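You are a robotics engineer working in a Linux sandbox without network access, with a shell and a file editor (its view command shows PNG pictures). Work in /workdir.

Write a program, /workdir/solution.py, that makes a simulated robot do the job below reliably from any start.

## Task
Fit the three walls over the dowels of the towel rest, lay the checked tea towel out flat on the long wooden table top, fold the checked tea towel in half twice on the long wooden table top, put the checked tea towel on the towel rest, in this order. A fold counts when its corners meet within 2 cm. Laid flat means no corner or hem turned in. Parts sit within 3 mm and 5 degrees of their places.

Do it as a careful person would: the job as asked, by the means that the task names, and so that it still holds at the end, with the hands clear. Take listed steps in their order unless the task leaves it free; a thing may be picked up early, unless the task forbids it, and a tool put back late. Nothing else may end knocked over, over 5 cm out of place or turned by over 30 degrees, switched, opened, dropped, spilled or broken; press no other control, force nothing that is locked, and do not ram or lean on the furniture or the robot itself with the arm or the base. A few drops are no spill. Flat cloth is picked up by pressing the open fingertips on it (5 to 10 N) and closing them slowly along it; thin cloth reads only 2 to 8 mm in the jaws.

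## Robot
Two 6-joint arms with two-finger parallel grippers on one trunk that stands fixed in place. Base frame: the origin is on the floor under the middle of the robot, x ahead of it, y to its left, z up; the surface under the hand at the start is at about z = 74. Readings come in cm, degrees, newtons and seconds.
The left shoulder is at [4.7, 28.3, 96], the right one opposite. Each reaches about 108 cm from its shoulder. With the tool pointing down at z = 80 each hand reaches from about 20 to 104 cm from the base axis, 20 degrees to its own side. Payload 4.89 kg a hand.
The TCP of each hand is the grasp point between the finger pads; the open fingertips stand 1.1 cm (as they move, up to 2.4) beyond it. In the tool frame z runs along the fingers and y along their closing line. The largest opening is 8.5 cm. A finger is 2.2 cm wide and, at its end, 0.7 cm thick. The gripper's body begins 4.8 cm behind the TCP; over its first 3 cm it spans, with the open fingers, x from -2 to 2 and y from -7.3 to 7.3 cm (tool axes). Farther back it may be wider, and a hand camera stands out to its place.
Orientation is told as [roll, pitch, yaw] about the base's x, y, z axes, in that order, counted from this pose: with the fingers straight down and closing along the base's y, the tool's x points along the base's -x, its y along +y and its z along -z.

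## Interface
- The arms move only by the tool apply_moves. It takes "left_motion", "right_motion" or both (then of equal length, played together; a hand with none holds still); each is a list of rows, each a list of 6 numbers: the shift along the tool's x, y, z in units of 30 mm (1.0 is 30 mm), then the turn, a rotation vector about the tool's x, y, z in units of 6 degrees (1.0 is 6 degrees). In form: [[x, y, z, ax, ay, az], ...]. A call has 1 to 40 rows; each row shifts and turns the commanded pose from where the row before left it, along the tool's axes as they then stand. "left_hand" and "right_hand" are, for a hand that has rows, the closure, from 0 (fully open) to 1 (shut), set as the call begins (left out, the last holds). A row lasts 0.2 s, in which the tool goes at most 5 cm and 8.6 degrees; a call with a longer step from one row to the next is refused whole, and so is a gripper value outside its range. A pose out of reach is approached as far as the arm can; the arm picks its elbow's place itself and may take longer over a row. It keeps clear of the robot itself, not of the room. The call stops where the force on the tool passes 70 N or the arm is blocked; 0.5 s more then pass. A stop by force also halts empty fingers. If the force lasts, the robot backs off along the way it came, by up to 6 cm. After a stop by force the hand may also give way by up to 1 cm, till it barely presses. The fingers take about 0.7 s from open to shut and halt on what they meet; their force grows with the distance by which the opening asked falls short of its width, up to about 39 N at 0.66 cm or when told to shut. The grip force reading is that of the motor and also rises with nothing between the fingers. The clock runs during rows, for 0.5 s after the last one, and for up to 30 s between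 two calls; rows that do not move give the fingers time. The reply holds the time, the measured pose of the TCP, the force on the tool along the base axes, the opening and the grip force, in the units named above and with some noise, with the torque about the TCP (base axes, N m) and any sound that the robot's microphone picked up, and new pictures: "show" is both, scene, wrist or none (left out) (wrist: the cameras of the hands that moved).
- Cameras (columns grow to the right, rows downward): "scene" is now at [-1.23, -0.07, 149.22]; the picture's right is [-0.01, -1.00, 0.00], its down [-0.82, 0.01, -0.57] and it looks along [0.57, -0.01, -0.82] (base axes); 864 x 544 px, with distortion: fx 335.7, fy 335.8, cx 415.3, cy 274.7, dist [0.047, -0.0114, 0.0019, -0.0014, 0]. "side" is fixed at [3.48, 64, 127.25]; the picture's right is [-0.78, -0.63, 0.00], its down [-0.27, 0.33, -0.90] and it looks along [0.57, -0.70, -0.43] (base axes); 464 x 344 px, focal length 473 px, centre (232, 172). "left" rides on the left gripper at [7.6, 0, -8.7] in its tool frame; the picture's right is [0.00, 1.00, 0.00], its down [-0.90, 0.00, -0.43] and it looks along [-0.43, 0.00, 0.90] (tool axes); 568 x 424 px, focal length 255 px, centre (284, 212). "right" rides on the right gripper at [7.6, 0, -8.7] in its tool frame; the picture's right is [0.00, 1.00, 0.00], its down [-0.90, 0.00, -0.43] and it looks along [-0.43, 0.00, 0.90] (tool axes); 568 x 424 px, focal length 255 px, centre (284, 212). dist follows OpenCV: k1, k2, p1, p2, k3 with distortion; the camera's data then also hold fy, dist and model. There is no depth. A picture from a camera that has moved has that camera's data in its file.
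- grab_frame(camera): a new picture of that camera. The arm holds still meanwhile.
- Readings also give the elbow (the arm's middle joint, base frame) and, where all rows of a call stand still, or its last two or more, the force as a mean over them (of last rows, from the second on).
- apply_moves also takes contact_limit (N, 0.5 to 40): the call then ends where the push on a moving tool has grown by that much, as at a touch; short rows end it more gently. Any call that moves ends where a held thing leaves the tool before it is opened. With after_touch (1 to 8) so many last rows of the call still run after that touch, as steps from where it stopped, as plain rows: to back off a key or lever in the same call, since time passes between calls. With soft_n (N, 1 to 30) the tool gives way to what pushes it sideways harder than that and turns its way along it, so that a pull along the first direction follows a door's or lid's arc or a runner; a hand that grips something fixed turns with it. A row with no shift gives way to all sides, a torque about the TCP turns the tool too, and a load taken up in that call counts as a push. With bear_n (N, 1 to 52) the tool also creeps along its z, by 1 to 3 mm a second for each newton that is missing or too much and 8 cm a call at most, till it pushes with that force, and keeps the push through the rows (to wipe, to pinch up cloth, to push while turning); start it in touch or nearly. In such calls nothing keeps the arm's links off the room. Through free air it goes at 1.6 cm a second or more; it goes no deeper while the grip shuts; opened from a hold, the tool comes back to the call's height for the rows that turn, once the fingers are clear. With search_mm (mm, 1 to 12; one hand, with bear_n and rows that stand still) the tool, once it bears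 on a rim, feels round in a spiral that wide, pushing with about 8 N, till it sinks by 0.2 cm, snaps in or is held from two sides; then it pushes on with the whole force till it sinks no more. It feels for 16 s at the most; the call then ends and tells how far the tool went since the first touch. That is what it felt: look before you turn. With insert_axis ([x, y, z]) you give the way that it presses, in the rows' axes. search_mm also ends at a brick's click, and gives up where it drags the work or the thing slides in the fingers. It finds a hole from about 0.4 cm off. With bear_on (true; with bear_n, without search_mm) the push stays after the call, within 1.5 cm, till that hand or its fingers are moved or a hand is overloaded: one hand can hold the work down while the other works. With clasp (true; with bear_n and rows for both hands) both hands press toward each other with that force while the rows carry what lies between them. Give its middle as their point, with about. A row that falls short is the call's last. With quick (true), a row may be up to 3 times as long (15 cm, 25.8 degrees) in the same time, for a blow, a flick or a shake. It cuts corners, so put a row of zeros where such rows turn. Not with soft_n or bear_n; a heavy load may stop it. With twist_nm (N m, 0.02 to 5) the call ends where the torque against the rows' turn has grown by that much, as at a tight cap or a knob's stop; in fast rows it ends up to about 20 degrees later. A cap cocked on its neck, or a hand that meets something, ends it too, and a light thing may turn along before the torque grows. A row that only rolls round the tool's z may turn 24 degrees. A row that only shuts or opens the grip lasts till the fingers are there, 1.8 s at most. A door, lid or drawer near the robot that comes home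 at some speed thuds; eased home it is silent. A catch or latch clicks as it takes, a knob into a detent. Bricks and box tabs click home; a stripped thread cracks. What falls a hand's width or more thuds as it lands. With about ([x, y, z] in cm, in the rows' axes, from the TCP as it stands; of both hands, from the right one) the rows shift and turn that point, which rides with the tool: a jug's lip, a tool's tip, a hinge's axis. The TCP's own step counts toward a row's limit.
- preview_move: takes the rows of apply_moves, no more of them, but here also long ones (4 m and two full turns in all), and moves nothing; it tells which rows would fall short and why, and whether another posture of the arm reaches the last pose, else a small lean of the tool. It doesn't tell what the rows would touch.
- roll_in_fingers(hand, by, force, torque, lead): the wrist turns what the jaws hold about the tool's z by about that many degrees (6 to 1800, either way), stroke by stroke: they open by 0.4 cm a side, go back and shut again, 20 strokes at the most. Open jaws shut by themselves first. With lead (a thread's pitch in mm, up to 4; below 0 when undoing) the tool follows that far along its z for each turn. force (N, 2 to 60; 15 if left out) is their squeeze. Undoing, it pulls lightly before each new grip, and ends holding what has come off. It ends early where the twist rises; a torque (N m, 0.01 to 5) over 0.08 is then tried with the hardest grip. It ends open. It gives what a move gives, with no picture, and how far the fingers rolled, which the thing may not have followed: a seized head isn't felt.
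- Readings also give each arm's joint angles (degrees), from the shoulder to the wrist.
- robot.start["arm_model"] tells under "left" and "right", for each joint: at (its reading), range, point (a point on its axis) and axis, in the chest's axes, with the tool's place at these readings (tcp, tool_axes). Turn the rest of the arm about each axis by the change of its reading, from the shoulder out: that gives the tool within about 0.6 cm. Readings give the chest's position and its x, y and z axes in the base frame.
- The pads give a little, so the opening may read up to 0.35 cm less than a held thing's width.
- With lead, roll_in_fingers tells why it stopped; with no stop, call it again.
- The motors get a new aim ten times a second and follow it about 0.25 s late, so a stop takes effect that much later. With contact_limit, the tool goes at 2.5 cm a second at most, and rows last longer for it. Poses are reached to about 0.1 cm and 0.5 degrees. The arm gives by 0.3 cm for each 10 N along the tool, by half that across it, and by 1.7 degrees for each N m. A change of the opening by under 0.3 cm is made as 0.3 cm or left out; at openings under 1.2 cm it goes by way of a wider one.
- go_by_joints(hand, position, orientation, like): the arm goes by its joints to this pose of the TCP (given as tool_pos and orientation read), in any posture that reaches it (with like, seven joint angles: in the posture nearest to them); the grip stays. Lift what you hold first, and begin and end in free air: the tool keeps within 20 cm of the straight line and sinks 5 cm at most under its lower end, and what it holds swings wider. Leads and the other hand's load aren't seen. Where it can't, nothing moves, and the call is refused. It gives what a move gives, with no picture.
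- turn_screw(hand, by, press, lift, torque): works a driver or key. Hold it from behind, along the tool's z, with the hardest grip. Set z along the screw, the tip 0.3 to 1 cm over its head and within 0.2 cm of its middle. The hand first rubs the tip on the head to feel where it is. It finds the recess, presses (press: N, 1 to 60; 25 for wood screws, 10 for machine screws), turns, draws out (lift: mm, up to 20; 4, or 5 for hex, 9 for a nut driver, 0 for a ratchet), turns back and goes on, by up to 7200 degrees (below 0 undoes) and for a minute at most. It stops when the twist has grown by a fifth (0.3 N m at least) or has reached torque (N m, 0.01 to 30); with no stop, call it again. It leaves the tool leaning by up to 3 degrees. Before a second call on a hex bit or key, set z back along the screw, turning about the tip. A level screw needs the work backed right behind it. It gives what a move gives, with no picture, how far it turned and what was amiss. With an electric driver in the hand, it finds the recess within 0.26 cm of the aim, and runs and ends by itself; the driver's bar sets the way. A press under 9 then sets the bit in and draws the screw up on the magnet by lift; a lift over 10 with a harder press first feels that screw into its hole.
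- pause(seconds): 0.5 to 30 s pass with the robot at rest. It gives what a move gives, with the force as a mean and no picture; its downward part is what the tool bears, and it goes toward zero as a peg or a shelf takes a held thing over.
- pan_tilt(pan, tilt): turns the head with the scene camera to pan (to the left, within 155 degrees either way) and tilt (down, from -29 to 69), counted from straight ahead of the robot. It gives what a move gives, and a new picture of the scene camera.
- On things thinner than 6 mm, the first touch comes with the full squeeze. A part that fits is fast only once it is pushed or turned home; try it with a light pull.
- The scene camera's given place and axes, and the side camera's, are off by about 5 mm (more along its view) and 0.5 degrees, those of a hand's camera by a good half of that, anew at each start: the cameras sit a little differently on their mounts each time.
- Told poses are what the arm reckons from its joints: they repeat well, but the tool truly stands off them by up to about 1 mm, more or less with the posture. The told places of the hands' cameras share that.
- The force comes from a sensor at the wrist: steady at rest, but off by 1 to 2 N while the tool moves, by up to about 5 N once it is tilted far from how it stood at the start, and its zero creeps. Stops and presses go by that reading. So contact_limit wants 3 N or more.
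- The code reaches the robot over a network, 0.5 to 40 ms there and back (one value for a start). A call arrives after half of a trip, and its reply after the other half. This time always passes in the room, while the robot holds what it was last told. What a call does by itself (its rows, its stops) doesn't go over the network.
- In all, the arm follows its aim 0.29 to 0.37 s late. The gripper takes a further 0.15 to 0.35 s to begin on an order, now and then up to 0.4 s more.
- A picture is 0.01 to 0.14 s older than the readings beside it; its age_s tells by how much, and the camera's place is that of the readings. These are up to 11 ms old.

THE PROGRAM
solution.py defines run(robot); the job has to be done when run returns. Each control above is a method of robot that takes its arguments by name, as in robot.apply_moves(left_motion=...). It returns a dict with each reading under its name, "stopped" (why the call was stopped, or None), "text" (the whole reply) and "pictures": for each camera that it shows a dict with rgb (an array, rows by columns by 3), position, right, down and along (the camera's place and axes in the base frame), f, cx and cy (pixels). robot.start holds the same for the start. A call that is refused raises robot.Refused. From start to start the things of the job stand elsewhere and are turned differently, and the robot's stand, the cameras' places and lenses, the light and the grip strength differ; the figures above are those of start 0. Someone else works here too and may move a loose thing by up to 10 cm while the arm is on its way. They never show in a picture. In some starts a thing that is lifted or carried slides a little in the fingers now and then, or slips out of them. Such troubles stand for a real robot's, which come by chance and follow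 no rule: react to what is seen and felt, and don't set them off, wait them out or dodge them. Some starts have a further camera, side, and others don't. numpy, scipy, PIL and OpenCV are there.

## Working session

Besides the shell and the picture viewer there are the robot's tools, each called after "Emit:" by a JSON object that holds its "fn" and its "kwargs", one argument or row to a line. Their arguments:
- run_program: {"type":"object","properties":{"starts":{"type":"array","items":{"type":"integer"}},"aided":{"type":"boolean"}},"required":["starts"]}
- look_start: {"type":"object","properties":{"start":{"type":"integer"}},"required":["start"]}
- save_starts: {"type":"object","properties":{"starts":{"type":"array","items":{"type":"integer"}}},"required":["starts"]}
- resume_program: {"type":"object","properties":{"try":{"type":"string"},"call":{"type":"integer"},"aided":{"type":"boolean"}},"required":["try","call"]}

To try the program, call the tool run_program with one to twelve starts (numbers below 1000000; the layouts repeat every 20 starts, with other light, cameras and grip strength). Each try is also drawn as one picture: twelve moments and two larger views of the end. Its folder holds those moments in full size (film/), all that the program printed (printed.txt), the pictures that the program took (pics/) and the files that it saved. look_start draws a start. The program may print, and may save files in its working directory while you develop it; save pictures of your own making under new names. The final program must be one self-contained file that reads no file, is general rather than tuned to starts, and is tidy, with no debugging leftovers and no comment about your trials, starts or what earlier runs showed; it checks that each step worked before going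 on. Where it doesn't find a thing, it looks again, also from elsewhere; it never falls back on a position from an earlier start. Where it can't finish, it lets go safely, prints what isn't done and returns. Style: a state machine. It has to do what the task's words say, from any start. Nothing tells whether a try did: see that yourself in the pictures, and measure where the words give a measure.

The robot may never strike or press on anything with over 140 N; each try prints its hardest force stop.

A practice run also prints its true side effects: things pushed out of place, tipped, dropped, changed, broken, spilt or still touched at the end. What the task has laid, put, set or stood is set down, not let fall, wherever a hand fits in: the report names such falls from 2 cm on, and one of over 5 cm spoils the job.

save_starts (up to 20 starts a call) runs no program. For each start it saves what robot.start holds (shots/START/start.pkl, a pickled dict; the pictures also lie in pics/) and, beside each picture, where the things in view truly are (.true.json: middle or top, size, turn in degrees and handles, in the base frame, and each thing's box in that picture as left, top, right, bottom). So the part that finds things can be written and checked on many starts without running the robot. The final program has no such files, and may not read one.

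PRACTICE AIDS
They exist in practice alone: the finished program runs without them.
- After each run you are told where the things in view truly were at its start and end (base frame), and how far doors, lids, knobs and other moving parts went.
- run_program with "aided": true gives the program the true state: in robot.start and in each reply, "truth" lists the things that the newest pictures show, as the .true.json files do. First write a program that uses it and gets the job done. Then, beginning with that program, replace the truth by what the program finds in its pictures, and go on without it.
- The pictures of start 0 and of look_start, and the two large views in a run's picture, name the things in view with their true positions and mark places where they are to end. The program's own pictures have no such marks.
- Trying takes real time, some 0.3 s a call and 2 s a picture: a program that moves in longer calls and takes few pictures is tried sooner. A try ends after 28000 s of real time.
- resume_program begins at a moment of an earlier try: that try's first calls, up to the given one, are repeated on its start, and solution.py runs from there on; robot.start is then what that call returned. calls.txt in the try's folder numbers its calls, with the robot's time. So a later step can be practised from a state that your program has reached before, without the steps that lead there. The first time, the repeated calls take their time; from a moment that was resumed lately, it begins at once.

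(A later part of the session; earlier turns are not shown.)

```bash
cd /workdir && cat dev/clothvis.py dev/cloth.py
```

```text
# ---------------------------------------------------------------- seeing the towel

TOWEL = np.array([45.0, 30.0])


class Outline:
    """The towel as a view shows it on a level: the largest patch of red squares and the lines between them."""

    def __init__(self, view, middle, size, z=TABLE + 0.3):
        self.plan = plan = Plan(view, middle, size, 0.2, z)
        table = table_tints(Plan(view, view.on_level([view.middle], z)[0], 100, 1.0, z))
        red, yellow, bright = tints(plan.rgb, 0.7)
        self.red = plan.opened(plan.seen & (bright > 2.8) & (red - yellow - table[0] + table[1] > 0.48), 0.6)
        labels, count = ndimage.label(cv2.dilate(self.red.astype(np.uint8), plan.disc(2.2)))
        patch = labels == 1 + np.argmax(ndimage.sum(self.red, labels, range(1, max(count, 1) + 1)))
        self.mask = ndimage.binary_fill_holes(plan.closed(self.red & patch, 2.2))
        self.points = plan.place(np.argwhere(self.mask)[:, ::-1])
        self.area = len(self.points) * plan.step ** 2
        self.whole = not (patch & ~ndimage.binary_erosion(plan.seen)).any()

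    def tip(self, outward, among=None):
        """The point that lies farthest in a direction, and the direction from it into the cloth."""
        points = self.points if among is None else self.points[among]
        if not len(points):
            raise Setback("the towel is not where it was seen")
        reach = points @ unit(outward)
        point = points[reach > reach.max() - 0.15].mean(0)
        around = self.points[np.linalg.norm(self.points - point, axis=1) < 4.5]
        return point, bearing(around.mean(0) - point)

    def around(self, point, radius):
        return np.linalg.norm(self.points - point, axis=1) < radius

    def covers(self, points):
        return self.plan.sample(self.mask, points) > 0.5

    def sheet(self):
        return Sheet(self)

    def grid_turn(self, point, radius, direction):
        """The direction of the white lines around a point, against a direction: from -45 to 45."""
        shade = cv2.GaussianBlur(self.red.astype(np.float32), (0, 0), 1.5)
        slope = cv2.Sobel(shade, cv2.CV_32F, 1, 0) + 1j * cv2.Sobel(shade, cv2.CV_32F, 0, 1)
        slope = slope[self.mask][self.around(point, radius)]
        return wrap(np.degrees(np.angle(np.sum(slope ** 4))) / 4 - direction, 90)


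class Sheet:
    """The rectangle round an outline. Its own x runs about along the base's, whichever side is longer."""

    def __init__(self, outline):
        self.outline = outline
        turn = wrap(cv2.minAreaRect(outline.points.astype(np.float32))[2], 90)
        local = placed([0, 0, -turn], outline.points)
        low, high = np.percentile(local, [0.5, 99.5], axis=0)
        self.size = (high - low) / 0.99 + outline.plan.step
        self.frame = np.append(placed([0, 0, turn], (low + high) / 2), turn)
        self.tips = [outline.tip(placed([0, 0, turn], quadrant)) for quadrant in QUADRANTS]
        self.corners = np.array([point for point, _ in self.tips])
        depth = ndimage.distance_transform_edt(~outline.mask) * outline.plan.step
        ends = QUADRANTS * self.size / 2
        self.dent = max(outline.plan.sample(depth, placed(self.frame, np.linspace(a, b, 40))).max()
                        for a, b in zip(ends, np.roll(ends, 1, axis=0)))

    def measures(self, size, under, over, dent):
        """Whether the outline fills a rectangle of this size."""
        return bool((self.size > size - under).all() and (self.size < size + over).all() and self.dent < dent)

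    def edge_tips(self, side):
        """The corners of the near (side -1) or far (1) edge, for each hand the one on its side."""
        return {"right": self.tips[0 if side < 0 else 1], "left": self.tips[3 if side < 0 else 2]}

    def edge_length(self, side):
        (right, _), (left, _) = self.edge_tips(side).values()
        return np.linalg.norm(left - right)

    def on_side(self, outward, along=0.0):
        """The point of the outline on one side (a unit vector in the sheet's frame), this far from its middle."""
        local = placed([0, 0, -self.frame[2]], self.outline.points - self.frame[:2])
        strip = np.abs(local @ across(outward) - along) < 1.5
        return placed(self.frame, np.max(local[strip] @ outward) * np.asarray(outward) + along * across(outward))

    def on_middle_line(self, outward):
        """The point where the white line nearest to the middle of a side runs into that side."""
        end = self.on_side(outward)
        inward = -placed([0, 0, self.frame[2]], outward)
        offsets = np.arange(-2.4, 2.41, 0.1)
        grid = end + np.linspace(0.6, 4.5, 14)[:, None, None] * inward + offsets[:, None] * across(inward)
        redness = ndimage.uniform_filter1d(self.outline.plan.sample(self.outline.red, grid).mean(0), 9)
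        return end + offsets[np.argmin(redness)] * across(inward)


# ---------------------------------------------------------------- handling the towel

PRESS = 7.0
EMPTY = 0.1
SURE_GRIP = 0.17
DRAG = 6.0
HANG_LEVEL = TABLE + 56.0
TRAIL = heading(66)
TENT = 42.0


class Folder:
    """Lays the towel out beside the rest, folds it and puts it on the rest."""

    def __init__(self, rig, rest, edge):
        self.rig, self.rest, self.edge = rig, rest, edge
        near = np.clip(edge + 9, 35, 54)
        self.middle = np.array([near + TOWEL[1] / 2, rest[1] + 19.5 + TOWEL[0] / 2])
        self.last_seen = None
        self.trailing = -1

    # ---- looking

    def level_at(self, point):
        return PLATE_TOP if self.rim_distance(point) < 0 else TABLE

    def rim_distance(self, point):
        """How far a point lies outside the rest's plate; inside it is below zero."""
        return np.max(np.abs(placed([0, 0, -self.rest[2]], point[:2] - self.rest[:2])) - PLATE_SIZE / 2)

    def search(self):
        """Where the towel is, as the head sees it or else a hand."""
        rig = self.rig
        rig.travel(PARKING, **jaws(HANDS, FULL_OPENING))
        lookouts = [("left", y) for y in (40, 10)] + [("right", y) for y in (-20, -50)]
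        for camera, y in [("scene", 0)] + lookouts:
            if camera in HANDS:
                rig.travel(dict(PARKING, **{camera: pose_at((self.edge + 20, y), TABLE + 42)}))
            outline = Outline(rig.look(camera), (self.edge + 26, 5), (70, 130))
            if outline.area > 100:
                return outline.points.mean(0)
        raise Setback("the towel was not found")

    def survey(self):
        """The whole towel as a hand sees it from above."""
        rig = self.rig
        for height in (41, 41, 47, 47):
            over = self.search() if self.last_seen is None else self.last_seen
            hand, other = HANDS if over[1] > self.rest[1] + 12 else HANDS[::-1]
            rig.travel({other: PARKING[other]}, **jaws([other], FULL_OPENING))
            eye = pose_at((max(over[0], 36), over[1]), TABLE + height)
            eye[:2] -= 0.55 * height * across(np.radians(rig.behind_tip(hand, eye)[4:]))
            rig.travel({hand: eye}, **jaws([hand], FULL_OPENING))
            outline = Outline(rig.look(hand, ABOVE_FINGERS), over, 90, self.level_at(over) + 0.3)
            self.last_seen = (outline.points.min(0) + outline.points.max(0)) / 2 if outline.area > 100 else None
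            sketch("survey", outline, rig)  # DEV
            if self.last_seen is not None and outline.whole:
                return outline
        self.last_seen = None
        raise Setback("the towel was not seen whole")

    # ---- gripping

    def press(self, hands, force):
        """Lowers the fingertips until they bear on what is under them."""
        for rows in (7, 4, 4, 4):
            hovering = [hand for hand in hands if self.rig.force(hand)[2] < 0.6 * force]
            if hovering:
                self.rig.hold(hovering, rows, bear_n=force)

    def pinch(self, tips, opening, steps=1, hovering=()):
        """Presses the open fingertips down at these poses and shuts them; returns the hands that got nothing.

        The hovering hands have bare table under their fingertips, and shut just above it.
        """
        rig, pressing = self.rig, [hand for hand in tips if hand not in hovering]
        rig.glide({hand: raised(tip, 0.8) for hand, tip in tips.items()}, 14.0, **jaws(tips, opening))
        for hand in hovering:
            rig.settle(hand, rig.behind_tip(hand, raised(tips[hand], 0.18)))
            rig.hold([hand], **jaws([hand], 0))
        if pressing:
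            self.press(pressing, PRESS)
            for width in np.linspace(opening, 0, steps + 1)[1:]:
                if rig.hold(pressing, bear_n=PRESS, **jaws(pressing, width)):
                    raise Setback("the fingers jammed on the table")
        rig.move({hand: raised(rig.pose(hand), 2) for hand in tips}, 8.0, **jaws(tips, 0))
        note("   pinched", opening, hovering, [(h, rig.opening(h), rig.now[h + "_grasp_force"]) for h in tips])  # DEV
        return [hand for hand in tips if rig.opening(hand) < SURE_GRIP]

    def corner_close_by(self, hand, point, inward):
        """Looks again at a corner under a hand; returns its place, its direction into the cloth and the outline."""
        close = Outline(self.rig.look(hand, ABOVE_FINGERS), point, 20, self.level_at(point) + 0.3)
        seen, direction = close.tip(-heading(inward), close.around(point, 5.0))
        sketch("close", close, self.rig, [(seen, direction)])  # DEV
        if np.linalg.norm(seen - point) > 4.0:
            raise Setback("the towel is not where it was seen")
        return seen, wrap(direction, near=inward), close

    def take_corners(self, corners, inset=1.9, opening=4.9):
        """Takes corners (hand -> point, direction into the cloth, direction that it will have) along their middles.

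        Returns for each hand the yaw at which the cloth leaves it in that later direction.
        """
        rig = self.rig
        turns, aims = {}, {}
        for hand, (point, inward, later) in corners.items():
            inward = wrap(inward, near=later)
            midway = (inward + later) / 2
            turns[hand] = wrap(midway, 180, rig.azimuth(hand, point) - 30 * SIDE[hand]) - midway
            aims[hand] = (point, inward)
        for attempt in range(3):
            rig.travel({hand: pose_at(point + inset * heading(inward), TABLE + 12, inward + turns[hand])
                        for hand, (point, inward) in aims.items()}, **jaws(aims, FULL_OPENING))
            tips, hovering, width = {}, [], opening + 0.5 * attempt
            for hand in aims:
                point, inward, close = self.corner_close_by(hand, *aims[hand])
                aims[hand] = (point, inward)
                depth = inset + 0.5 * attempt
                tips[hand] = pose_at(point + depth * heading(inward), self.level_at(point), inward + turns[hand])
                if not close.covers(placed([*point, inward], [[depth + 1, -width / 2], [depth + 1, width / 2]])).any():
                    hovering.append(hand)
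            aims = {hand: aims[hand] for hand in self.pinch(tips, width, hovering=hovering)}
            if not aims:
                return {hand: later + turns[hand] for hand, (_, _, later) in corners.items()}
        raise Setback("a corner would not come into the fingers")

    def holds(self, hand):
        return EMPTY < self.rig.opening(hand) < 2.0

    def check_hold(self, hands=HANDS):
        if not all(self.holds(hand) for hand in hands):
            raise Setback("the towel slipped out of the fingers")

    def let_go(self, hands, opening, away=(0, 0)):
        rig = self.rig
        rig.hold(hands, **jaws(hands, opening))
        shift = np.r_[away, 0, 0, 0, 0]
        rig.glide({hand: [raised(rig.tip(hand) + shift, by) for by in (2.5, 14)] for hand in hands}, 14.0)

    def put_down(self):
        """Sets whatever the hands still hold of the towel down on the table and lets go."""
        rig = self.rig
        self.last_seen = None
        lifted = [hand for hand in HANDS if self.holds(hand) and rig.tip(hand)[2] > TABLE + 4]
        idle = [hand for hand in HANDS if hand not in lifted]
        if idle:
            rig.hold(idle, **jaws(idle, 5.5))
            rig.travel({hand: PARKING[hand] for hand in idle})
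        if lifted:
            here = np.mean([rig.tip(hand) for hand in lifted], axis=0)
            shift = np.r_[self.middle + [3, 0] - here[:2], 0, 0, 0, 0]
            rig.glide({hand: [raised(rig.tip(hand), max(TABLE + 35 - here[2], 0)),
                              pose_at(rig.tip(hand) + shift, TABLE + 35, rig.tip(hand)[3]),
                              pose_at(rig.tip(hand) + shift, TABLE + 3, rig.tip(hand)[3])] for hand in lifted}, 14.0)
            self.let_go(lifted, 5.5)

    # ---- two hands on one edge

    def span(self):
        return np.linalg.norm((self.rig.tip("left") - self.rig.tip("right"))[:3])

    def line(self):
        """The direction from the right hand to the left."""
        return bearing(self.rig.tip("left") - self.rig.tip("right"))

    def carry(self, waypoints, line, yaws, span, speed, lean=(0.0, 0.0)):
        """Takes the middle between the hands through waypoints (x, y, z); the lean comes in over the last two."""
        shares = np.clip(np.arange(len(waypoints)) - len(waypoints) + 3, 0, 2) / 2
        self.rig.glide({hand: [pose_at(np.asarray(point[:2]) + SIDE[hand] * span / 2 * heading(line), point[2],
                                       yaws[hand], share * np.asarray(lean))
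                               for point, share in zip(waypoints, shares)] for hand in HANDS}, speed)
        self.check_hold()

    def stretch(self):
        """Draws the hands apart until the cloth between them is taut; returns how far apart they then are."""
        rig = self.rig
        pull = np.r_[heading(self.line()) * (57 - self.span()) / 2, 0, 0, 0, 0]
        rig.move({hand: rig.pose(hand) + SIDE[hand] * pull for hand in HANDS}, 2.4, contact_limit=3)
        note("   stretched", self.span(), rig.force("left"), rig.force("right"))  # DEV
        self.check_hold()
        return self.span()

    def hang_point(self, end, direction, drop, level=TABLE, drag=DRAG):
        """Where the hands begin so that cloth which hangs by drop ends laid out behind the point end."""
        return np.append(end - (drop + drag) * direction, level + drop + 3)

    def lay(self, end, direction, drop, line, yaws, span, level=TABLE, drag=DRAG, low=0.4, lean=0.0):
        """Lets the hanging cloth touch down, drags it straight and lays it out behind the hands."""
        way = ((drop + drag, drop + 1), (drop - 4, drop - 4), (3, 3), (0, low))
        self.rig.hold(HANDS, 3)
        if drop < 21: report("   hanging %s %s" % (self.rig.force("left"), self.rig.force("right")), self.rig)  # DEV
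        self.carry([np.append(end - back * direction, level + height) for back, height in way], line, yaws, span,
                   9.0, lean_toward(-direction, lean))

    # ---- laying the towel flat

    def draw_out(self, outline):
        """Lifts the heap by its sharpest tip and drags it, which leaves a corner trailing."""
        rig = self.rig
        tips = [outline.tip(heading(angle)) for angle in range(0, 360, 20)]

        def awkwardness(tip):
            point, inward = tip
            grip = point + 2.5 * heading(inward)
            return (outline.around(point, 4.0).mean() * outline.area
                    + 10 * max(6.0 - abs(self.rim_distance(grip)), 0) + 10 * max(self.edge + 5 - grip[0], 0)
                    + 10 * max(35 - grip[0], 0) + 3 * max(-rig.slack("left", pose_at(grip, TABLE + 12)), 0))

        point, inward = min(tips, key=awkwardness)
        rig.travel({"right": PARKING["right"]})
        yaw = self.take_corners({"left": (point, inward, inward)}, 2.5, 5.0)["left"]
        centre = np.array([self.drag_lane() + 2, self.middle[1] + 1])
        start, end = centre + 23 * TRAIL, centre - 23 * TRAIL
        rig.glide({"left": [raised(rig.tip("left"), 18), pose_at(start, HANG_LEVEL, yaw)]}, 20.0)
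        self.check_hold(["left"])
        rig.glide({"left": [pose_at(start, TABLE + 50, yaw), pose_at(end, TABLE + 12, yaw), pose_at(end, TABLE + 3, yaw)]},
                  16.0)
        self.let_go(["left"], 5.5)
        self.last_seen = centre - 5 * TRAIL

    def drag_lane(self):
        return max(self.edge + 19, 45)

    def lay_diagonal(self, outline):
        """Hangs the towel by its trailing corner, takes the opposite one and lays it down doubled over."""
        rig = self.rig
        x, y = self.drag_lane(), self.middle[1]
        yaws = self.take_corners({"left": (*outline.tip(TRAIL), -90)})
        rig.glide({"left": [pose_at(rig.tip("left")[:2] - [0, 8], TABLE + 22, yaws["left"]),
                            pose_at((x, y - 21), HANG_LEVEL, yaws["left"])]}, 20.0)
        self.check_hold(["left"])
        rig.glide({"left": [pose_at((x, y + shift), TABLE + height, yaws["left"])
                            for shift, height in ((-21, 52), (18, 24))]}, 14.0)
        self.check_hold(["left"])
        rig.travel({"right": pose_at((x, y - 12), TABLE + 26, 90)}, **jaws(["right"], FULL_OPENING))
        tail = Outline(rig.look("right", ABOVE_FINGERS), (x, y - 10), 50)
        sketch("tail", tail, rig, [tail.tip([0, -1])])  # DEV
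        yaws.update(self.take_corners({"right": (*tail.tip([0, -1]), 90)}))
        end, back = self.middle - [TOWEL[1] / 2, 3], np.array([-1.0, 0])
        self.carry([self.hang_point(end, back, 24)], 90, yaws, min(self.span(), 38), 16.0)
        span = self.stretch()
        self.lay(end, back, 24, 90, yaws, span - 2)
        self.let_go(HANDS, 5.5)
        self.last_seen = end + [12, 0]
        return span

    def open_out(self, outline):
        """Takes the upper flap of the doubled towel by its long edge and lays the towel out from it."""
        right, left = outline.tip([0, -1]), outline.tip([0, 1])
        along = unit(left[0] - right[0])
        outward, centre = -across(along), (left[0] + right[0]) / 2
        side = np.sign(outline.grid_turn(centre + 9 * outward, 6.0, bearing(along)))
        flap = outline.tip(outward + 0.2 * side * -along, (outline.points - centre) @ along * -side > -2)
        note("   flap", outline.grid_turn(centre + 9 * outward, 6.0, bearing(along)), flap, (flap[0] - centre) @ outward)  # DEV
        if (flap[0] - centre) @ outward < 14:
            raise Setback("the towel shows no free flap")
        self.lay_from({"left": left, "right": flap} if side > 0 else {"left": flap, "right": right}, 1)

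    def lay_from(self, corners, way):
        """Takes two corners of a long edge, and lays the towel out away from the robot (way 1) or toward it (-1)."""
        direction = np.array([way, 0.0])
        yaws = self.take_corners({hand: (*corners[hand], -SIDE[hand] * (90 + 45 * way)) for hand in HANDS})
        drop = TOWEL[1] - 1.5
        end = np.array([self.middle[0] - TOWEL[1] / 2 + 1 if way < 0 else max(self.edge + 40, 61), self.middle[1]])
        span = min(self.span() - 2, 36)
        start = (self.rig.tip("left") + self.rig.tip("right"))[:3] / 2
        hang = self.hang_point(end, direction, drop)
        self.carry([np.append((2 * start + hang)[:2] / 3, TABLE + 20), hang], 90, yaws, span, 16.0)
        span = self.stretch()
        self.lay(end, direction, drop, 90, yaws, span - 0.8)
        self.let_go(HANDS, 5.5)
        self.last_seen = end - 14 * direction
        self.trailing = -way

    def lay_again(self, sheet, side):
        """Lays the towel out anew from its near (side -1) or far (1) edge."""
        self.lay_from(sheet.edge_tips(side), side)

    def smooth(self, sheet):
        """Draws the corners outward under the fingertips, two at a time, which takes the slack out of the towel."""
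        rig = self.rig
        for side in (-self.trailing, self.trailing):
            inward = {hand: sheet.frame[2] - SIDE[hand] * (90 + 45 * side) for hand in HANDS}
            yaws = {hand: wrap(inward[hand], 180) for hand in HANDS}
            corners = {hand: point for hand, (point, _) in sheet.edge_tips(side).items()}
            rig.travel({hand: pose_at(corners[hand], TABLE + 12, yaws[hand]) for hand in HANDS}, **jaws(HANDS, FULL_OPENING))
            corners = {hand: self.corner_close_by(hand, corners[hand], inward[hand])[0] for hand in HANDS}
            slack = max(TOWEL[0] - np.linalg.norm(corners["left"] - corners["right"]), 0)
            rig.glide({hand: [pose_at(corners[hand] + 2.4 * heading(inward[hand]), TABLE + height, yaws[hand])
                              for height in (6, 0.9)] for hand in HANDS}, 10.0, **jaws(HANDS, 0.5))
            self.press(HANDS, 4.0)
            pulls = {hand: placed([0, 0, sheet.frame[2]], [1.5 * side, SIDE[hand] * (slack / 2 + 0.5)]) for hand in HANDS}
            rig.move({hand: rig.pose(hand) + np.r_[pulls[hand], 0, 0, 0, 0] for hand in HANDS}, 2.0, bear_n=4.0)
            note("   smoothed", slack, rig.force("left"), rig.force("right"))  # DEV
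            rig.glide({hand: [raised(rig.tip(hand), by) for by in (1, 8)] for hand in HANDS}, 10.0)
            report("   then", rig)  # DEV

    # ---- folding

    def fold_across(self, sheet):
        """Pinches up the middles of both long edges, so that the halves hang together, and lays them down."""
        rig = self.rig
        near, far = sheet.on_middle_line([-1, 0]), sheet.on_middle_line([1, 0])
        line = bearing(far - near)
        tips = {"right": pose_at(near + 0.9 * heading(line), TABLE, line),
                "left": pose_at(far - 0.9 * heading(line), TABLE, line)}
        rig.travel({hand: raised(tip, 10) for hand, tip in tips.items()}, **jaws(HANDS, 4.4))
        if self.pinch(tips, 4.4, steps=2):
            raise Setback("the middle of the towel did not come into the fingers")
        yaws, span, drop = {hand: 0.0 for hand in HANDS}, max(self.span(), TOWEL[1] - 2.0), TOWEL[0] / 2 - 2.5
        end, direction = self.middle - [0, TOWEL[0] / 2 - 3], np.array([0, -1.0])
        self.carry([np.append((near + far) / 2, TABLE + 0.6 * drop), self.hang_point(end, direction, drop, drag=9)],
                   0, yaws, span, 9.0)
        self.lay(end, direction, drop, 0, yaws, span, drag=9, low=0.6)
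        self.let_go(HANDS, 3.0, 1.5 * direction)
        self.last_seen = end + [0, 9]

    def fold_along(self, sheet):
        """Raises the crease's middle so that both layers stand as a tent, grips its other end and folds over it."""
        rig = self.rig
        crease, hem = sheet.on_side([0, -1]), sheet.on_side([0, 1])
        inward, line = unit(crease - hem), bearing(hem - crease)
        yaws = {"right": line, "left": line - 180}
        pivot = np.append(hem + 0.5 * inward, TABLE + 1.2)
        length = np.linalg.norm(crease - hem) - 0.5

        def on_ridge(hand, along, below, slope):
            up, out = np.append(inward, 0), np.array([0, 0, 1.0])
            cos, sin = heading(slope)
            point = pivot + along * (cos * up + sin * out) + below * (sin * up - cos * out)
            return pose_at(point, point[2], yaws[hand], lean_toward(inward, slope))

        grip = pose_at(crease - 0.7 * inward, TABLE, line)
        rig.travel({"right": raised(grip, 10), "left": on_ridge("left", 1.0, -9, TENT)}, **jaws(["right"], 4.4))
        if self.pinch({"right": grip}, 4.4, steps=2):
            raise Setback("the crease did not come into the fingers")
        rig.glide({"right": [on_ridge("right", length, 2.3, slope) for slope in np.linspace(10, TENT, 5)]}, 10.0)
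        self.check_hold(["right"])
        rig.glide({"left": [on_ridge("left", 3.0, below, TENT) for below in (-4, 2.3)]}, 8.0, **jaws(["left"], 5.0))
        report("   tent", rig, "left")  # DEV
        for width in (2.5, 0):
            rig.hold(["left"], **jaws(["left"], width))
        note("   squeezed", rig.opening("left"), rig.now["left_grasp_force"])  # DEV
        self.check_hold()
        rise = lambda slope: length * (heading(TENT)[1] - heading(slope)[1])
        rig.glide({hand: [raised(on_ridge(hand, along, 2.3, slope), rise(slope)) for slope in np.linspace(TENT, 0, 6)[1:]]
                   for hand, along in (("right", length), ("left", 3.0))}, 10.0)
        yaws, span, drop = {"right": 90.0, "left": -90.0}, self.span(), TOWEL[1] / 2 - 2.3
        direction = np.array([-1.0, 0])
        end = np.array([self.middle[0] - 12, max((crease + hem)[1] / 2, self.middle[1] - 10)])
        self.carry([self.hang_point(end, direction, drop)], 90, yaws, span, 9.0)
        self.lay(end, direction, drop, 90, yaws, span, low=1.2, lean=25)
        self.let_go(HANDS, 3.0, 1.5 * direction)
        self.last_seen = end + [6, 0]

    def put_on_rest(self, sheet):
        """Takes the folded towel by its last crease and lays it between the rest's walls."""
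        rig = self.rig
        turn, reach = sheet.frame[2], sheet.size[1] / 2 - 2.5
        tips = {hand: pose_at(sheet.on_side([-1, 0], -SIDE[hand] * reach) + 1.0 * heading(turn), TABLE + 0.5,
                              turn - 90 * SIDE[hand]) for hand in HANDS}
        rig.travel({hand: raised(tip, 10) for hand, tip in tips.items()}, **jaws(HANDS, 4.6))
        if self.pinch(tips, 4.6, steps=2):
            raise Setback("the folded towel did not come into the fingers")
        span, drop = self.span(), TOWEL[1] / 2 - 2.0
        start = (rig.tip("left") + rig.tip("right"))[:2] / 2
        self.carry([np.append(start + along * heading(turn), TABLE + height) for along, height in ((4, 10), (11, 15), (12, 21))],
                   turn + 90, {hand: tip[3] for hand, tip in tips.items()}, span, 9.0)
        turn = wrap(self.rest[2] + 90, 180)
        yaws, direction = {hand: turn - 90 * SIDE[hand] for hand in HANDS}, -heading(turn)
        centre = placed(self.rest, [0, -0.9])
        end = centre + (TOWEL[1] / 4 - 2) * direction
        hang = self.hang_point(end, direction, drop, PLATE_TOP, 8)
        self.carry([np.append(hang[:2], TABLE + 21), hang], turn + 90, yaws, span, 12.0)
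        self.lay(end, direction, drop, turn + 90, yaws, span, PLATE_TOP, 8, low=1.0, lean=15)
        self.let_go(HANDS, 3.0, 1.0 * direction)
        self.last_seen = centre
```

```bash
cd /workdir && cat dev/devtools.py dev/xlib.py dev/k1.py dev/w2.py dev/x1.py dev/x4.py dev/mock.py dev/sk.py dev/lg.py
```

```text
import time as _time, pickle as _pickle
np.set_printoptions(precision=2, suppress=True, linewidth=220)
_LOG = open("log.txt", "w")
_T0 = _time.time()
_STATE = {"calls": 0, "t": 0.0}
def note(*a):
    print("[%4.0f|%5.1f]" % (_time.time() - _T0, _STATE["t"]), *[("%.2f" % x if isinstance(x, float) else x) for x in a], file=_LOG); _LOG.flush()
_TR = open("trace.txt", "w")
def trace(rig, control, arguments):
    n = rig.now; _STATE["t"] = n["time"]
    hs = [h for h in HANDS if h + "_motion" in arguments]
    o = {k: v for k, v in arguments.items() if not k.endswith("motion")}
    print("%.1f" % n["time"], control, [len(arguments[h + "_motion"]) for h in hs], o, *["%s %s F%s w%.2f g%.0f" % (h[0], rig.pose(h), rig.force(h), rig.opening(h), n[h + "_grasp_force"]) for h in hs], n["stopped"] or "", n.get("sound", ""), file=_TR); _TR.flush()
    extra = [l for l in n["text"].split("\n") if not l.startswith(("time", "left", "right", "chest", "head"))]
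    if extra: print("     ", extra, file=_TR)
def truth_of(rig, name="checked tea towel", camera="scene", key=None):
    r = rig.robot.grab_frame(camera=camera)
    t = [t for t in r.get("truth", []) if t["name"] == name and (key is None or key in t)]
    return t[0] if t else None
def corners_of(rig, tag, camera="scene"):
    t = truth_of(rig, camera=camera)
    if t is None and camera == "scene":
        t = truth_of(rig, camera="left")
    if t is None:
        note(tag, "no truth"); return None
    note(tag, t["own_corners"], t["lies_open"], t.get("top_z"))
    return np.array(t["own_corners"])

def patch_start(robot):
    if "left_tool_pos" not in robot.start:
        robot.start.update({k: v for k, v in robot.pause(seconds=0.5).items() if k not in robot.start})
    if "arm_model" not in robot.start:
        robot.start["arm_model"] = {"left": {"point": [[6, 42, 0]]}, "right": {"point": [[6, -42, 0]]}}

_N = {"n": 0}
def report(tag, rig, camera="scene"):
    """truth of the towel, from a fresh picture"""
    if "truth" not in rig.robot.start: return None
    t = truth_of(rig, camera=camera)
    if t is None: note(tag, "no truth"); return None
    return tell(tag, t)
def tell(tag, t):
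    K = np.array(t["own_corners"])
    note(tag, t["own_corners"], t["lies_open"], t.get("top_z"), "gaps", [round(float(np.linalg.norm(K[i] - K[j])), 1) for i, j in ((0, 1), (3, 2), (0, 3), (1, 2), (0, 2), (1, 3))])
    return K
_look = Rig.look
def _look2(self, camera, rows=None):
    r = self.robot.grab_frame(camera=camera)
    self.truth = r.get("truth", [])
    return View(r["pictures"][camera], self.fix[camera], rows)
Rig.look = _look2
def sketch(tag, outline, rig, tips=()):
    plan = outline.plan
    im = np.clip(plan.rgb, 0, 255).astype(np.uint8)[..., ::-1].copy()
    k = 3 if tag == "close" else 1
    im = cv2.resize(im, None, fx=k, fy=k, interpolation=cv2.INTER_LINEAR)
    P = lambda p: tuple(int(round(v)) for v in (plan.cell(p[:2]) + 0.5) * k - 0.5)
    c, _ = cv2.findContours(cv2.resize(outline.mask.astype(np.uint8), None, fx=k, fy=k, interpolation=0), 0, 1)
    cv2.drawContours(im, c, -1, (0, 200, 0), 1)
    t = [t for t in getattr(rig, "truth", []) if t["name"] == "checked tea towel"]
    if t:
        for p in t[0]["own_corners"]: cv2.circle(im, P(np.array(p)), 3, (255, 0, 0), -1)
        if tag == "survey": tell("   seen", t[0])
    for p, d in tips: cv2.arrowedLine(im, P(p), P(p + 4 * heading(d)), (0, 255, 255), 1)
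    if tag == "survey": im = im[65:-65, 65:-65]
    im = np.ascontiguousarray(np.rot90(im[::-1]))
    _N["n"] += 1
    cv2.putText(im, "%d %s %.0f" % (_N["n"], tag, _STATE["t"]), (3, 16), 0, 0.55, (0, 0, 0), 3); cv2.putText(im, "%d %s %.0f" % (_N["n"], tag, _STATE["t"]), (3, 16), 0, 0.55, (255, 255, 255), 1)
    cv2.imwrite("sk_%03d_%s.png" % (_N["n"], tag), im)
def keep(tag, joiner, view, close, wall, upright, standing):
    _N["n"] += 1
    truth = [t for t in getattr(joiner.rig, "truth", []) if "wall" in t["name"]]
    note("stray", wall.kind, wall.frame, "upright", [w.frame for w in upright], [(t["name"][0], t["centre"], t["yaw"], t["tilt"]) for t in truth])
    _pickle.dump(dict(view=view.picture, earlier=joiner.in_order[1].picture, close=close.picture, fix=joiner.rig.fix["right"], rest=joiner.frame, edge=joiner.edge, fitted=joiner.fitted, kind=wall.kind, standing=[(w.kind, w.holes) for w in standing], truth=truth), open("stray_%03d.pkl" % _N["n"], "wb"))
    im = close.rgb[..., ::-1].copy()
    for w, c in [(wall, (0, 255, 0))] + [(u, (255, 0, 0)) for u in upright]:
        q = close.project(np.c_[w.spine()[[0, -1]], [TABLE + 2.6] * 2]).astype(int); cv2.line(im, tuple(q[0]), tuple(q[1]), c, 1)
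    cv2.imwrite("sk_%03d_stray.png" % _N["n"], im)
def setup(robot, rest=(59.5, -20.5, -85.0), edge=29.1):
    patch_start(robot)
    rig = Rig(robot); f = Folder(rig, np.array(rest), edge)
    return rig, f
ORDER = {}
def stack(tag, rig, camera="scene", order=None):
    """corner offsets against their mean, top layer first"""
    t = truth_of(rig, camera=camera) or truth_of(rig, camera="left") or truth_of(rig, camera="right")
    if t is None: note(tag, "no truth"); return
    K = np.array(t["own_corners"])[list(order or ORDER["o"])]
    gap = max(np.linalg.norm(a - b) for a in K for b in K)
    note("%-10s" % tag, "mean", K.mean(0).round(1), "dx", (K[:, 0] - K[:, 0].mean()).round(1), "dy", (K[:, 1] - K[:, 1].mean()).round(1), "z", K[:, 2], "MAX %.1f" % gap, "top", t.get("top_z"), "w %.2f %.2f" % (rig.opening("left"), rig.opening("right")))
    return K
def profile(rig, point, tag="prof"):
    rig.travel({"left": pose_at(np.array(point[:2]) + [0, 3], point[2] + 3.0, -90, lean_toward([0, -1], 42))}, **jaws(["left"], 8.5))
    v = rig.look("left"); _N["n"] += 1
    cv2.imwrite("sk_%03d_%s.png" % (_N["n"], tag), cv2.resize(v.rgb[::-1, ::-1, ::-1][90:290, 134:434], None, fx=2, fy=2, interpolation=cv2.INTER_CUBIC))
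def run(robot):
    patch_start(robot)
    rig = Rig(robot)
    t = [t for t in robot.start["truth"] if t["name"] == "towel rest" and "centre" in t][0]
    rest = np.array([*t["centre"][:2], t["yaw"]])
    edge = find_table_edge(View(robot.start["pictures"]["scene"]), rest)
    f = Folder(rig, rest, edge); note("edge", edge, f.middle)
    state, lays, smooths = "heap", 0, 0
    while rig.now["time"] < LIMIT or (state in ("half", "quarter", "put") and rig.now["time"] < LIMIT + 80):
        try:
            o = f.survey(); s = o.sheet()
            note(state, "area", o.area, "size", s.size, "dent", float(s.dent), s.frame)
            if state == "laid":
                side = f.trailing if s.edge_length(f.trailing) > 39 else -f.trailing
                if s.measures(TOWEL[::-1], 1.0, 1.5, 1.0) and smooths: f.fold_across(s); state = "half"; continue
                elif s.measures(TOWEL[::-1], 2.7, 1.5, 2.3) and smooths < 2: f.smooth(s); smooths += 1; continue
                elif s.edge_length(side) > 39 and lays < 4: f.lay_again(s, side); lays += 1; smooths = 0; continue
                else: state = "heap"
            if state == "heap": f.draw_out(o); state = "drawn"
            elif state == "drawn": state = "doubled" if f.lay_diagonal(o) > 44.5 else "heap"
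            elif state == "doubled": f.open_out(o); state, lays, smooths = "laid", 0, 0
            elif state == "half":
                side_views(f, s, (2, 3))
                if not s.measures(np.array([30, 22.5]), 2.0, 1.5, 2.0): break
                f.fold_along(s); state = "quarter"
            elif state == "quarter":
                side_views(f, s, (2,))
                if not s.measures(np.array([15, 22.5]), 2.5, 2.0, 2.0): break
                f.put_on_rest(s); state = "put"
            else: break
        except Setback as e:
            note("SETBACK", state, e)
            for _ in range(3):
                try: f.put_down(); break
                except Setback as e: note("again", e)
            state = "heap"
def side_views(f, s, which):
    rig = f.rig
    for i in which:
        c = s.corners[i]
        for k, (dy, lean) in enumerate(((9, 25),)):
            rig.travel({"left": pose_at(c + [0, dy], TABLE + 4, -90, lean_toward([0, -1], lean))})
            v = rig.look("left"); _N["n"] += 1
            cv2.imwrite("sk_%03d_side.png" % _N["n"], v.rgb[::-1, ::-1, ::-1])
            _pickle.dump((v.picture, rig.truth, c), open("side_%03d.pkl" % _N["n"], "wb"))
LIMIT = 380
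_aim, _pick = Joiner.aim, Joiner.pick
_DROP = {"todo": set(), "rng": None}
def _aim2(self, seat, top):
    if seat in _DROP["todo"]:
        _DROP["todo"].discard(seat)
        rig, place = self.rig, self.seated(seat)
        grip = self.grip_pose(place, GRIP_LEVEL + self.lift(), -80 if place.kind == "long" else 10)
        inward = across(heading(grip[3]))
        goal = shifted(grip, 3 * inward * np.sign(inward @ (self.frame[:2] - place.middle)))
        here = rig.pose("right"); f = _DROP["rng"].uniform(0, 1)
        step = (goal - here) / max(np.linalg.norm((goal - here)[:3]) / 2.4, abs(goal[3] - here[3]) / 8)
        start = here + f * (goal - here) - 2 * step * min(1, 4 * f)
        rig.go({"right": start}, 12.0)
        rig.play({"right": [start + step * k for k in (1, 2, 3)]}, **jaws(["right"], 2.8))
        note("DROPPED", seat, f, rig.pose("right"))
        raise Setback("dev drop")
    return _aim(self, seat, top)
Joiner.aim = _aim2
def run(robot):
    rig = Rig(robot); j = Joiner(rig)
    _DROP["rng"] = np.random.default_rng(int(robot.start["pictures"]["scene"]["rgb"][::7, ::7].sum()) + SEED)
    _DROP["todo"] = set(DROPS)
    calibrated, setbacks = [], 0
    while setbacks < MAXSET:
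        try:
            if j.frame is None: j.find_rest(); note("rest", j.frame, j.edge)
            for hand in CAL:
                if hand not in calibrated: j.calibrate_camera(hand); calibrated.append(hand)
            j.inspect()
            if len(j.fitted) == 3: break
            j.fit_next_wall()
        except Setback as e:
            note("SETBACK", e); setbacks += 1
            try: j.put_back()
            except Setback as e: note("AGAIN", e)
    print("fitted", j.fitted, "setbacks", setbacks)
DROPS, SEED, CAL, MAXSET = (), 0, ("left", "right"), 5
def lay2(self, end, direction, drop, line, yaws, span, level=TABLE, drag=DRAG, low=0.4, lean=0.0):
    rig = self.rig
    rig.hold(HANDS, 3); stack("hang", rig)
    P = lambda back, h: np.append(end - back * direction, level + h)
    self.carry([P(drop + drag, drop + 1), P(drop - 4, drop - 4)], line, yaws, span, 9.0); stack("dragged", rig)
    self.carry([P(3, 3), P(0, 1.2)], line, yaws, span, 9.0); stack("laid", rig)
    L = lean_toward(-direction, 45)
    self.carry([P(-1.0, 1.2)], line, yaws, span, 9.0, L); stack("leant", rig)
    self.carry([P(-5.0, 1.2)], line, yaws, span, 5.0, L); stack("drag2", rig)
def let_go2(self, hands, opening, away=(0, 0)):
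    rig = self.rig
    rig.hold(hands, **jaws(hands, 1.5)); stack("opened", rig)
    shift = np.r_[2 * np.array(away), 0, 0, 0, 0]
    rig.glide({hand: [raised(rig.tip(hand) + shift, by) for by in (2.5, 10)] for hand in hands}, 10.0); stack("free", rig)
def run(robot):
    rig, f = setup(robot); ORDER["o"] = (1, 0, 3, 2)
    f.middle[0] += 8
    Folder.lay, Folder.let_go = lay2, let_go2
    f.last_seen = np.array([53, 11]); s = f.survey().sheet()
    f.fold_along(s)
    rig.travel({"right": PARKING["right"]})
    K = stack("end", rig); profile(rig, [K[0, 0] - 7, K[0, 1], TABLE])
def shot(rig, tag, cam):
    v = rig.look(cam); _N["n"] += 1
    cv2.imwrite("sk_%03d_%s.png" % (_N["n"], tag), v.rgb[..., ::-1])
def run(robot):
    rig, f = setup(robot); ORDER["o"] = (1, 0, 3, 2)
    rig.glide({"left": raised(rig.tip("left"), 10)})
    f.last_seen = np.array([49.6, 13])
    sheet = f.survey().sheet(); note(sheet.size, sheet.frame)
    turn, reach = sheet.frame[2], sheet.size[1] / 2
    out = heading(turn)
    crease, hem = (sheet.on_side([-1, 0], -SIDE[h] * (reach - 2)) + SIDE[h] * 2 * heading(turn + 90) for h in ("right", "left"))
    inward, line = unit(crease - hem), bearing(hem - crease)
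    yaws = {"right": line, "left": line - 180}
    pivot = np.append(hem + 0.5 * inward + OFF * out, TABLE + 1.0)
    length = np.linalg.norm(crease - hem) - 0.5 - 1.2
    def on_ridge(hand, along, below, slope):
        up, o = np.append(inward, 0), np.array([0, 0, 1.0])
        cos, sin = heading(slope)
        point = pivot + along * (cos * up + sin * o) + below * (sin * up - cos * o)
        return pose_at(point, point[2], yaws[hand], lean_toward(inward, slope))
    grip = pose_at(crease - 1.2 * inward + 1.0 * out, TABLE + 0.5, line)
    rig.travel({"right": raised(grip, 8), "left": on_ridge("left", 1.0, -9, SLOPE)}, **jaws(["right"], 4.6))
    note(f.pinch({"right": grip}, 4.6, steps=2)); stack("pinched", rig)
    rig.glide({"right": [on_ridge("right", length, 2.0, slope) for slope in np.linspace(10, SLOPE, 5)]}, 10.0); stack("tent", rig)
    shot(rig, "prof", "left"); shot(rig, "prof", "scene")
    rig.glide({"left": [on_ridge("left", ALONG, below, SLOPE) for below in (-4, DEEP)]}, 8.0, **jaws(["left"], WIDE))
    shot(rig, "prof", "left"); stack("in", rig)
    for width in (2.5, 0): rig.hold(["left"], **jaws(["left"], width))
    stack("shut", rig); shot(rig, "prof", "left")
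    rise = lambda slope: length * (heading(SLOPE)[1] - heading(slope)[1])
    rig.glide({hand: [raised(on_ridge(hand, along, below, slope), rise(slope)) for slope in np.linspace(SLOPE, 0, 6)[1:]]
               for hand, along, below in (("right", length, 2.0), ("left", ALONG, DEEP))}, 10.0)
    stack("level", rig); shot(rig, "prof", "scene")
    span = f.span(); start = (rig.tip("left") + rig.tip("right"))[:2] / 2
    f.carry([np.append(start + 20 * out, TABLE + 17)], turn + 90, yaws, span, 9.0); stack("hang", rig)
    direction = -out; end = start
    P = lambda back, h: np.append(end - back * direction, TABLE + h)
    f.carry([P(20, 14), P(13, 9), P(6, 2.5), P(4, LOW)], turn + 90, yaws, span, 9.0, lean_toward(-direction, LEAN))
    f.carry([P(0, LOW)], turn + 90, yaws, span, 5.0, lean_toward(-direction, LEAN)); stack("drag2", rig)
    rig.hold(HANDS, **jaws(HANDS, 3.5))
    rig.glide({hand: [raised(rig.tip(hand) + np.r_[2 * direction, 0, 0, 0, 0], by) for by in (2.5, 10)] for hand in HANDS}, 10.0)
    K = stack("free", rig)
    rig.travel({"right": pose_at((50, -20), TABLE + 20, 90)})
    profile(rig, [K[0, 0] - 7, K[0, 1], TABLE])
OFF, SLOPE, ALONG, DEEP, WIDE, LEAN, LOW = 0.5, 45.0, 5.0, 2.8, 6.5, 22, 1.0
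"""kinematic mock with a painted towel, to catch python errors and check reach"""
import pickle, sys, numpy as np, cv2
from scipy.spatial.transform import Rotation as R
src=''.join(open(f'/workdir/dev/{p}.py').read() for p in ['core','wallvis','walls','clothvis','cloth'])
exec(compile(src,'all.py','exec'))
np.set_printoptions(precision=1, suppress=True, linewidth=220)
VERB=[False]
def note(*a):
    if VERB[0]: print(*a)
def trace(rig,c,a):
    if VERB[0]: print('   %5.1f'%rig.now['time'],[len(a[k]) for k in a if k.endswith('motion')],rig.tip('left'),rig.tip('right'),{k:v for k,v in a.items() if not k.endswith('motion')})
def sketch(*a): pass
def report(*a): pass
class Mock:
    class Refused(Exception): pass
    def __init__(s,n):
        s.start=pickle.load(open(f'/workdir/shots/{n}/start.pkl','rb')); s.now=dict(s.start); s.poly=None; s.gridturn=0; s.mind=99
    def axes(s,h): return R.from_euler('xyz',s.now[h+'_orientation'],degrees=True).as_matrix()@TOOL_DOWN
    def apply_moves(s,**a):
        s.now=dict(s.now); s.now['stopped']=None
        n=0
        for h in HANDS:
            if h+'_motion' not in a: continue
            A=s.axes(h); p=np.array(s.now[h+'_tool_pos'],float); rows=a[h+'_motion']; n=len(rows)
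            assert 1<=n<=40
            if 'contact_limit' in a and len([k for k in a if k.endswith('motion')])==2: rows=rows[:max(1,int(len(rows)*0.45))]
            for r in rows:
                r=np.array(r); assert np.linalg.norm(r[:3])*3<=5 and np.linalg.norm(r[3:])*6<=8.6,r
                p=p+A@r[:3]*3; A=A@R.from_rotvec(r[3:]*6,degrees=True).as_matrix()
            s.now[h+'_ft_force']=[0,0,0]
            if 'bear_n' in a: s.now[h+'_ft_force']=[0,0,7]
            s.now[h+'_tool_pos']=p.tolist(); s.now[h+'_orientation']=R.from_matrix(A@TOOL_DOWN).as_euler('xyz',degrees=True).tolist()
            if h+'_hand' in a: s.now[h+'_grip_width']=max(8.5*(1-a[h+'_hand']),0.3)
        s.now['time']+=0.5+0.2*n
        return s.now
    def grab_frame(s,camera):
        if camera=='scene': pic=dict(s.start['pictures']['scene'])
        else:
            A=s.axes(camera); pic=dict(position=np.array(s.now[camera+'_tool_pos'])+A@CAMERA_IN_TOOL,right=A@[0,1,0],down=A@[-.9026,0,-.4305],along=A@[-.4305,0,.9026],f=255,cx=284,cy=212,rgb=np.zeros((424,568,3),np.uint8))
        v=View(pic); H,W=pic['rgb'].shape[:2]; px=np.dstack(np.meshgrid(np.arange(W),np.arange(H))).reshape(-1,2)
        q=v.on_level(px,74.3); img=np.tile(np.array([200,170,125],np.uint8),(H*W,1))
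        m=np.zeros((1000,1000),np.uint8); cv2.fillPoly(m,[np.round((np.array(s.poly)+[0,100])*5).astype(np.int32)],1)
        c=np.clip(np.round((q+[0,100])*5),0,999).astype(int); inside=m[c[:,1],c[:,0]]>0
        l=placed([0,0,-s.gridturn],q-s.poly[0]); white=(np.abs(l%5-2.5)<0.45).any(1)
        img[inside]=[190,50,50]; img[inside&white]=[230,225,220]
        pic['rgb']=img.reshape(H,W,3); return {'pictures':{camera:pic}}
def rect(c,size,turn=0): return placed([*c,turn],QUADRANTS*np.array(size)/2)
if __name__=='__main__':
    import json
    for n in map(int,sys.argv[1].split(',')):
        VERB[0]=len(sys.argv)>2
        m=Mock(n); rig=Rig(m)
        T=json.load(open(f'/workdir/shots/{n}/pics/000_scene.true.json')); T=T if isinstance(T,list) else T['things']
        t=[t for t in T if t['name']=='towel rest'][0]; rest=np.array([*t['centre'][:2],t['yaw']])
        edge=find_table_edge(View(m.start['pictures']['scene']),rest); f=Folder(rig,rest,edge); print(n,'edge',edge,'middle',f.middle,'rest',rest)
        def stage(name,poly,fn,gt=0):
            m.poly=np.array(poly); m.gridturn=gt; t0=rig.now['time']
            if VERB[0]: print('==',name)
            try: o=f.survey(); fn(o); print('  ',name,'ok %.0f s'%(rig.now['time']-t0))
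            except Setback as e: print('  ',name,'SETBACK',e)
        x,y=f.drag_lane(),f.middle[1]
        stage('draw',rect((edge+20,20),(20,25),20),f.draw_out)
        stage('diag',[(x,y+18),(x+9,y+6),(x+5,y-12),(x,y-22),(x-7,y-10),(x-8,y+6)],f.lay_diagonal)
        e=f.middle-[15,3]
        stage('open',[e+[0,-26],e+[23,-11],e+[16,0],e+[23,11],e+[0,26]],f.open_out,33)
        stage('again',rect(f.middle,(30,45),3),lambda o:f.lay_again(o.sheet(),-1),3)
        stage('again+',rect(f.middle,(30,45),3),lambda o:f.lay_again(o.sheet(),1),3)
        stage('smooth',rect(f.middle,(29,44),3),lambda o:f.smooth(o.sheet()),3)
        stage('across',rect(f.middle,(30,45),3),lambda o:f.fold_across(o.sheet()),3)
        stage('along',rect(f.middle-[0,10],(30,22),2),lambda o:f.fold_along(o.sheet()),2)
        f.put_down()
        stage('put',rect(f.middle-[6,10],(15,22),2),lambda o:f.put_on_rest(o.sheet()),2)
import sys,glob
sys.path.insert(0,'/workdir/dev')
from mont import mont
import cv2
f=[]
for d in sys.argv[2].split(','): f+=sorted(glob.glob(f'/workdir/runs/{d}/sk_*'))
if len(sys.argv)>3: f=[x for x in f if any(t in x for t in sys.argv[3].split(','))]
a,b=(list(map(int,sys.argv[4].split(':'))) if len(sys.argv)>4 else (0,999))
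f=f[a:b]
cols=int(sys.argv[1])
mont('/workdir/v/a.png',cols,1800//cols,[cv2.imread(x) for x in f])
import sys,re,glob
for d in sorted(glob.glob(f'/workdir/runs/{sys.argv[1]}_*')):
    if len(sys.argv)>2 and d.split('start')[-1] not in sys.argv[2].split(','): continue
    print('==',d.split('/')[-1])
    for l in open(d+'/log.txt'):
        l=re.sub(r'^\[ *\d+\| *(\d+)\.\d\]',r'\1',l.rstrip())
        if not l[:1].isdigit(): continue
        l=l.replace("'",'').replace(', ',' ').replace('left','L').replace('right','R')
        l=re.sub(r' +',' ',l)
        m=re.search(r'\]\] (0\.\d+|1\.00)',l)
        if m and 'seen' in l and len(sys.argv)<4:
            v=float(m.group(1))
            K=re.findall(r'[-\d.]+',l.split('gaps')[1]); 
            if v<0.7 and min(float(K[0]),float(K[1]),float(K[2]),float(K[3]))>3.5 or (v<0.7 and max(map(float,K))>6 and not (0.44<v<0.53)): continue
        if ('heap area' in l or 'drawn area' in l or 'doubled area' in l or 'flap' in l) and len(sys.argv)<4: l=' '.join(l.split()[:4]) 
        print(l[:200])
```

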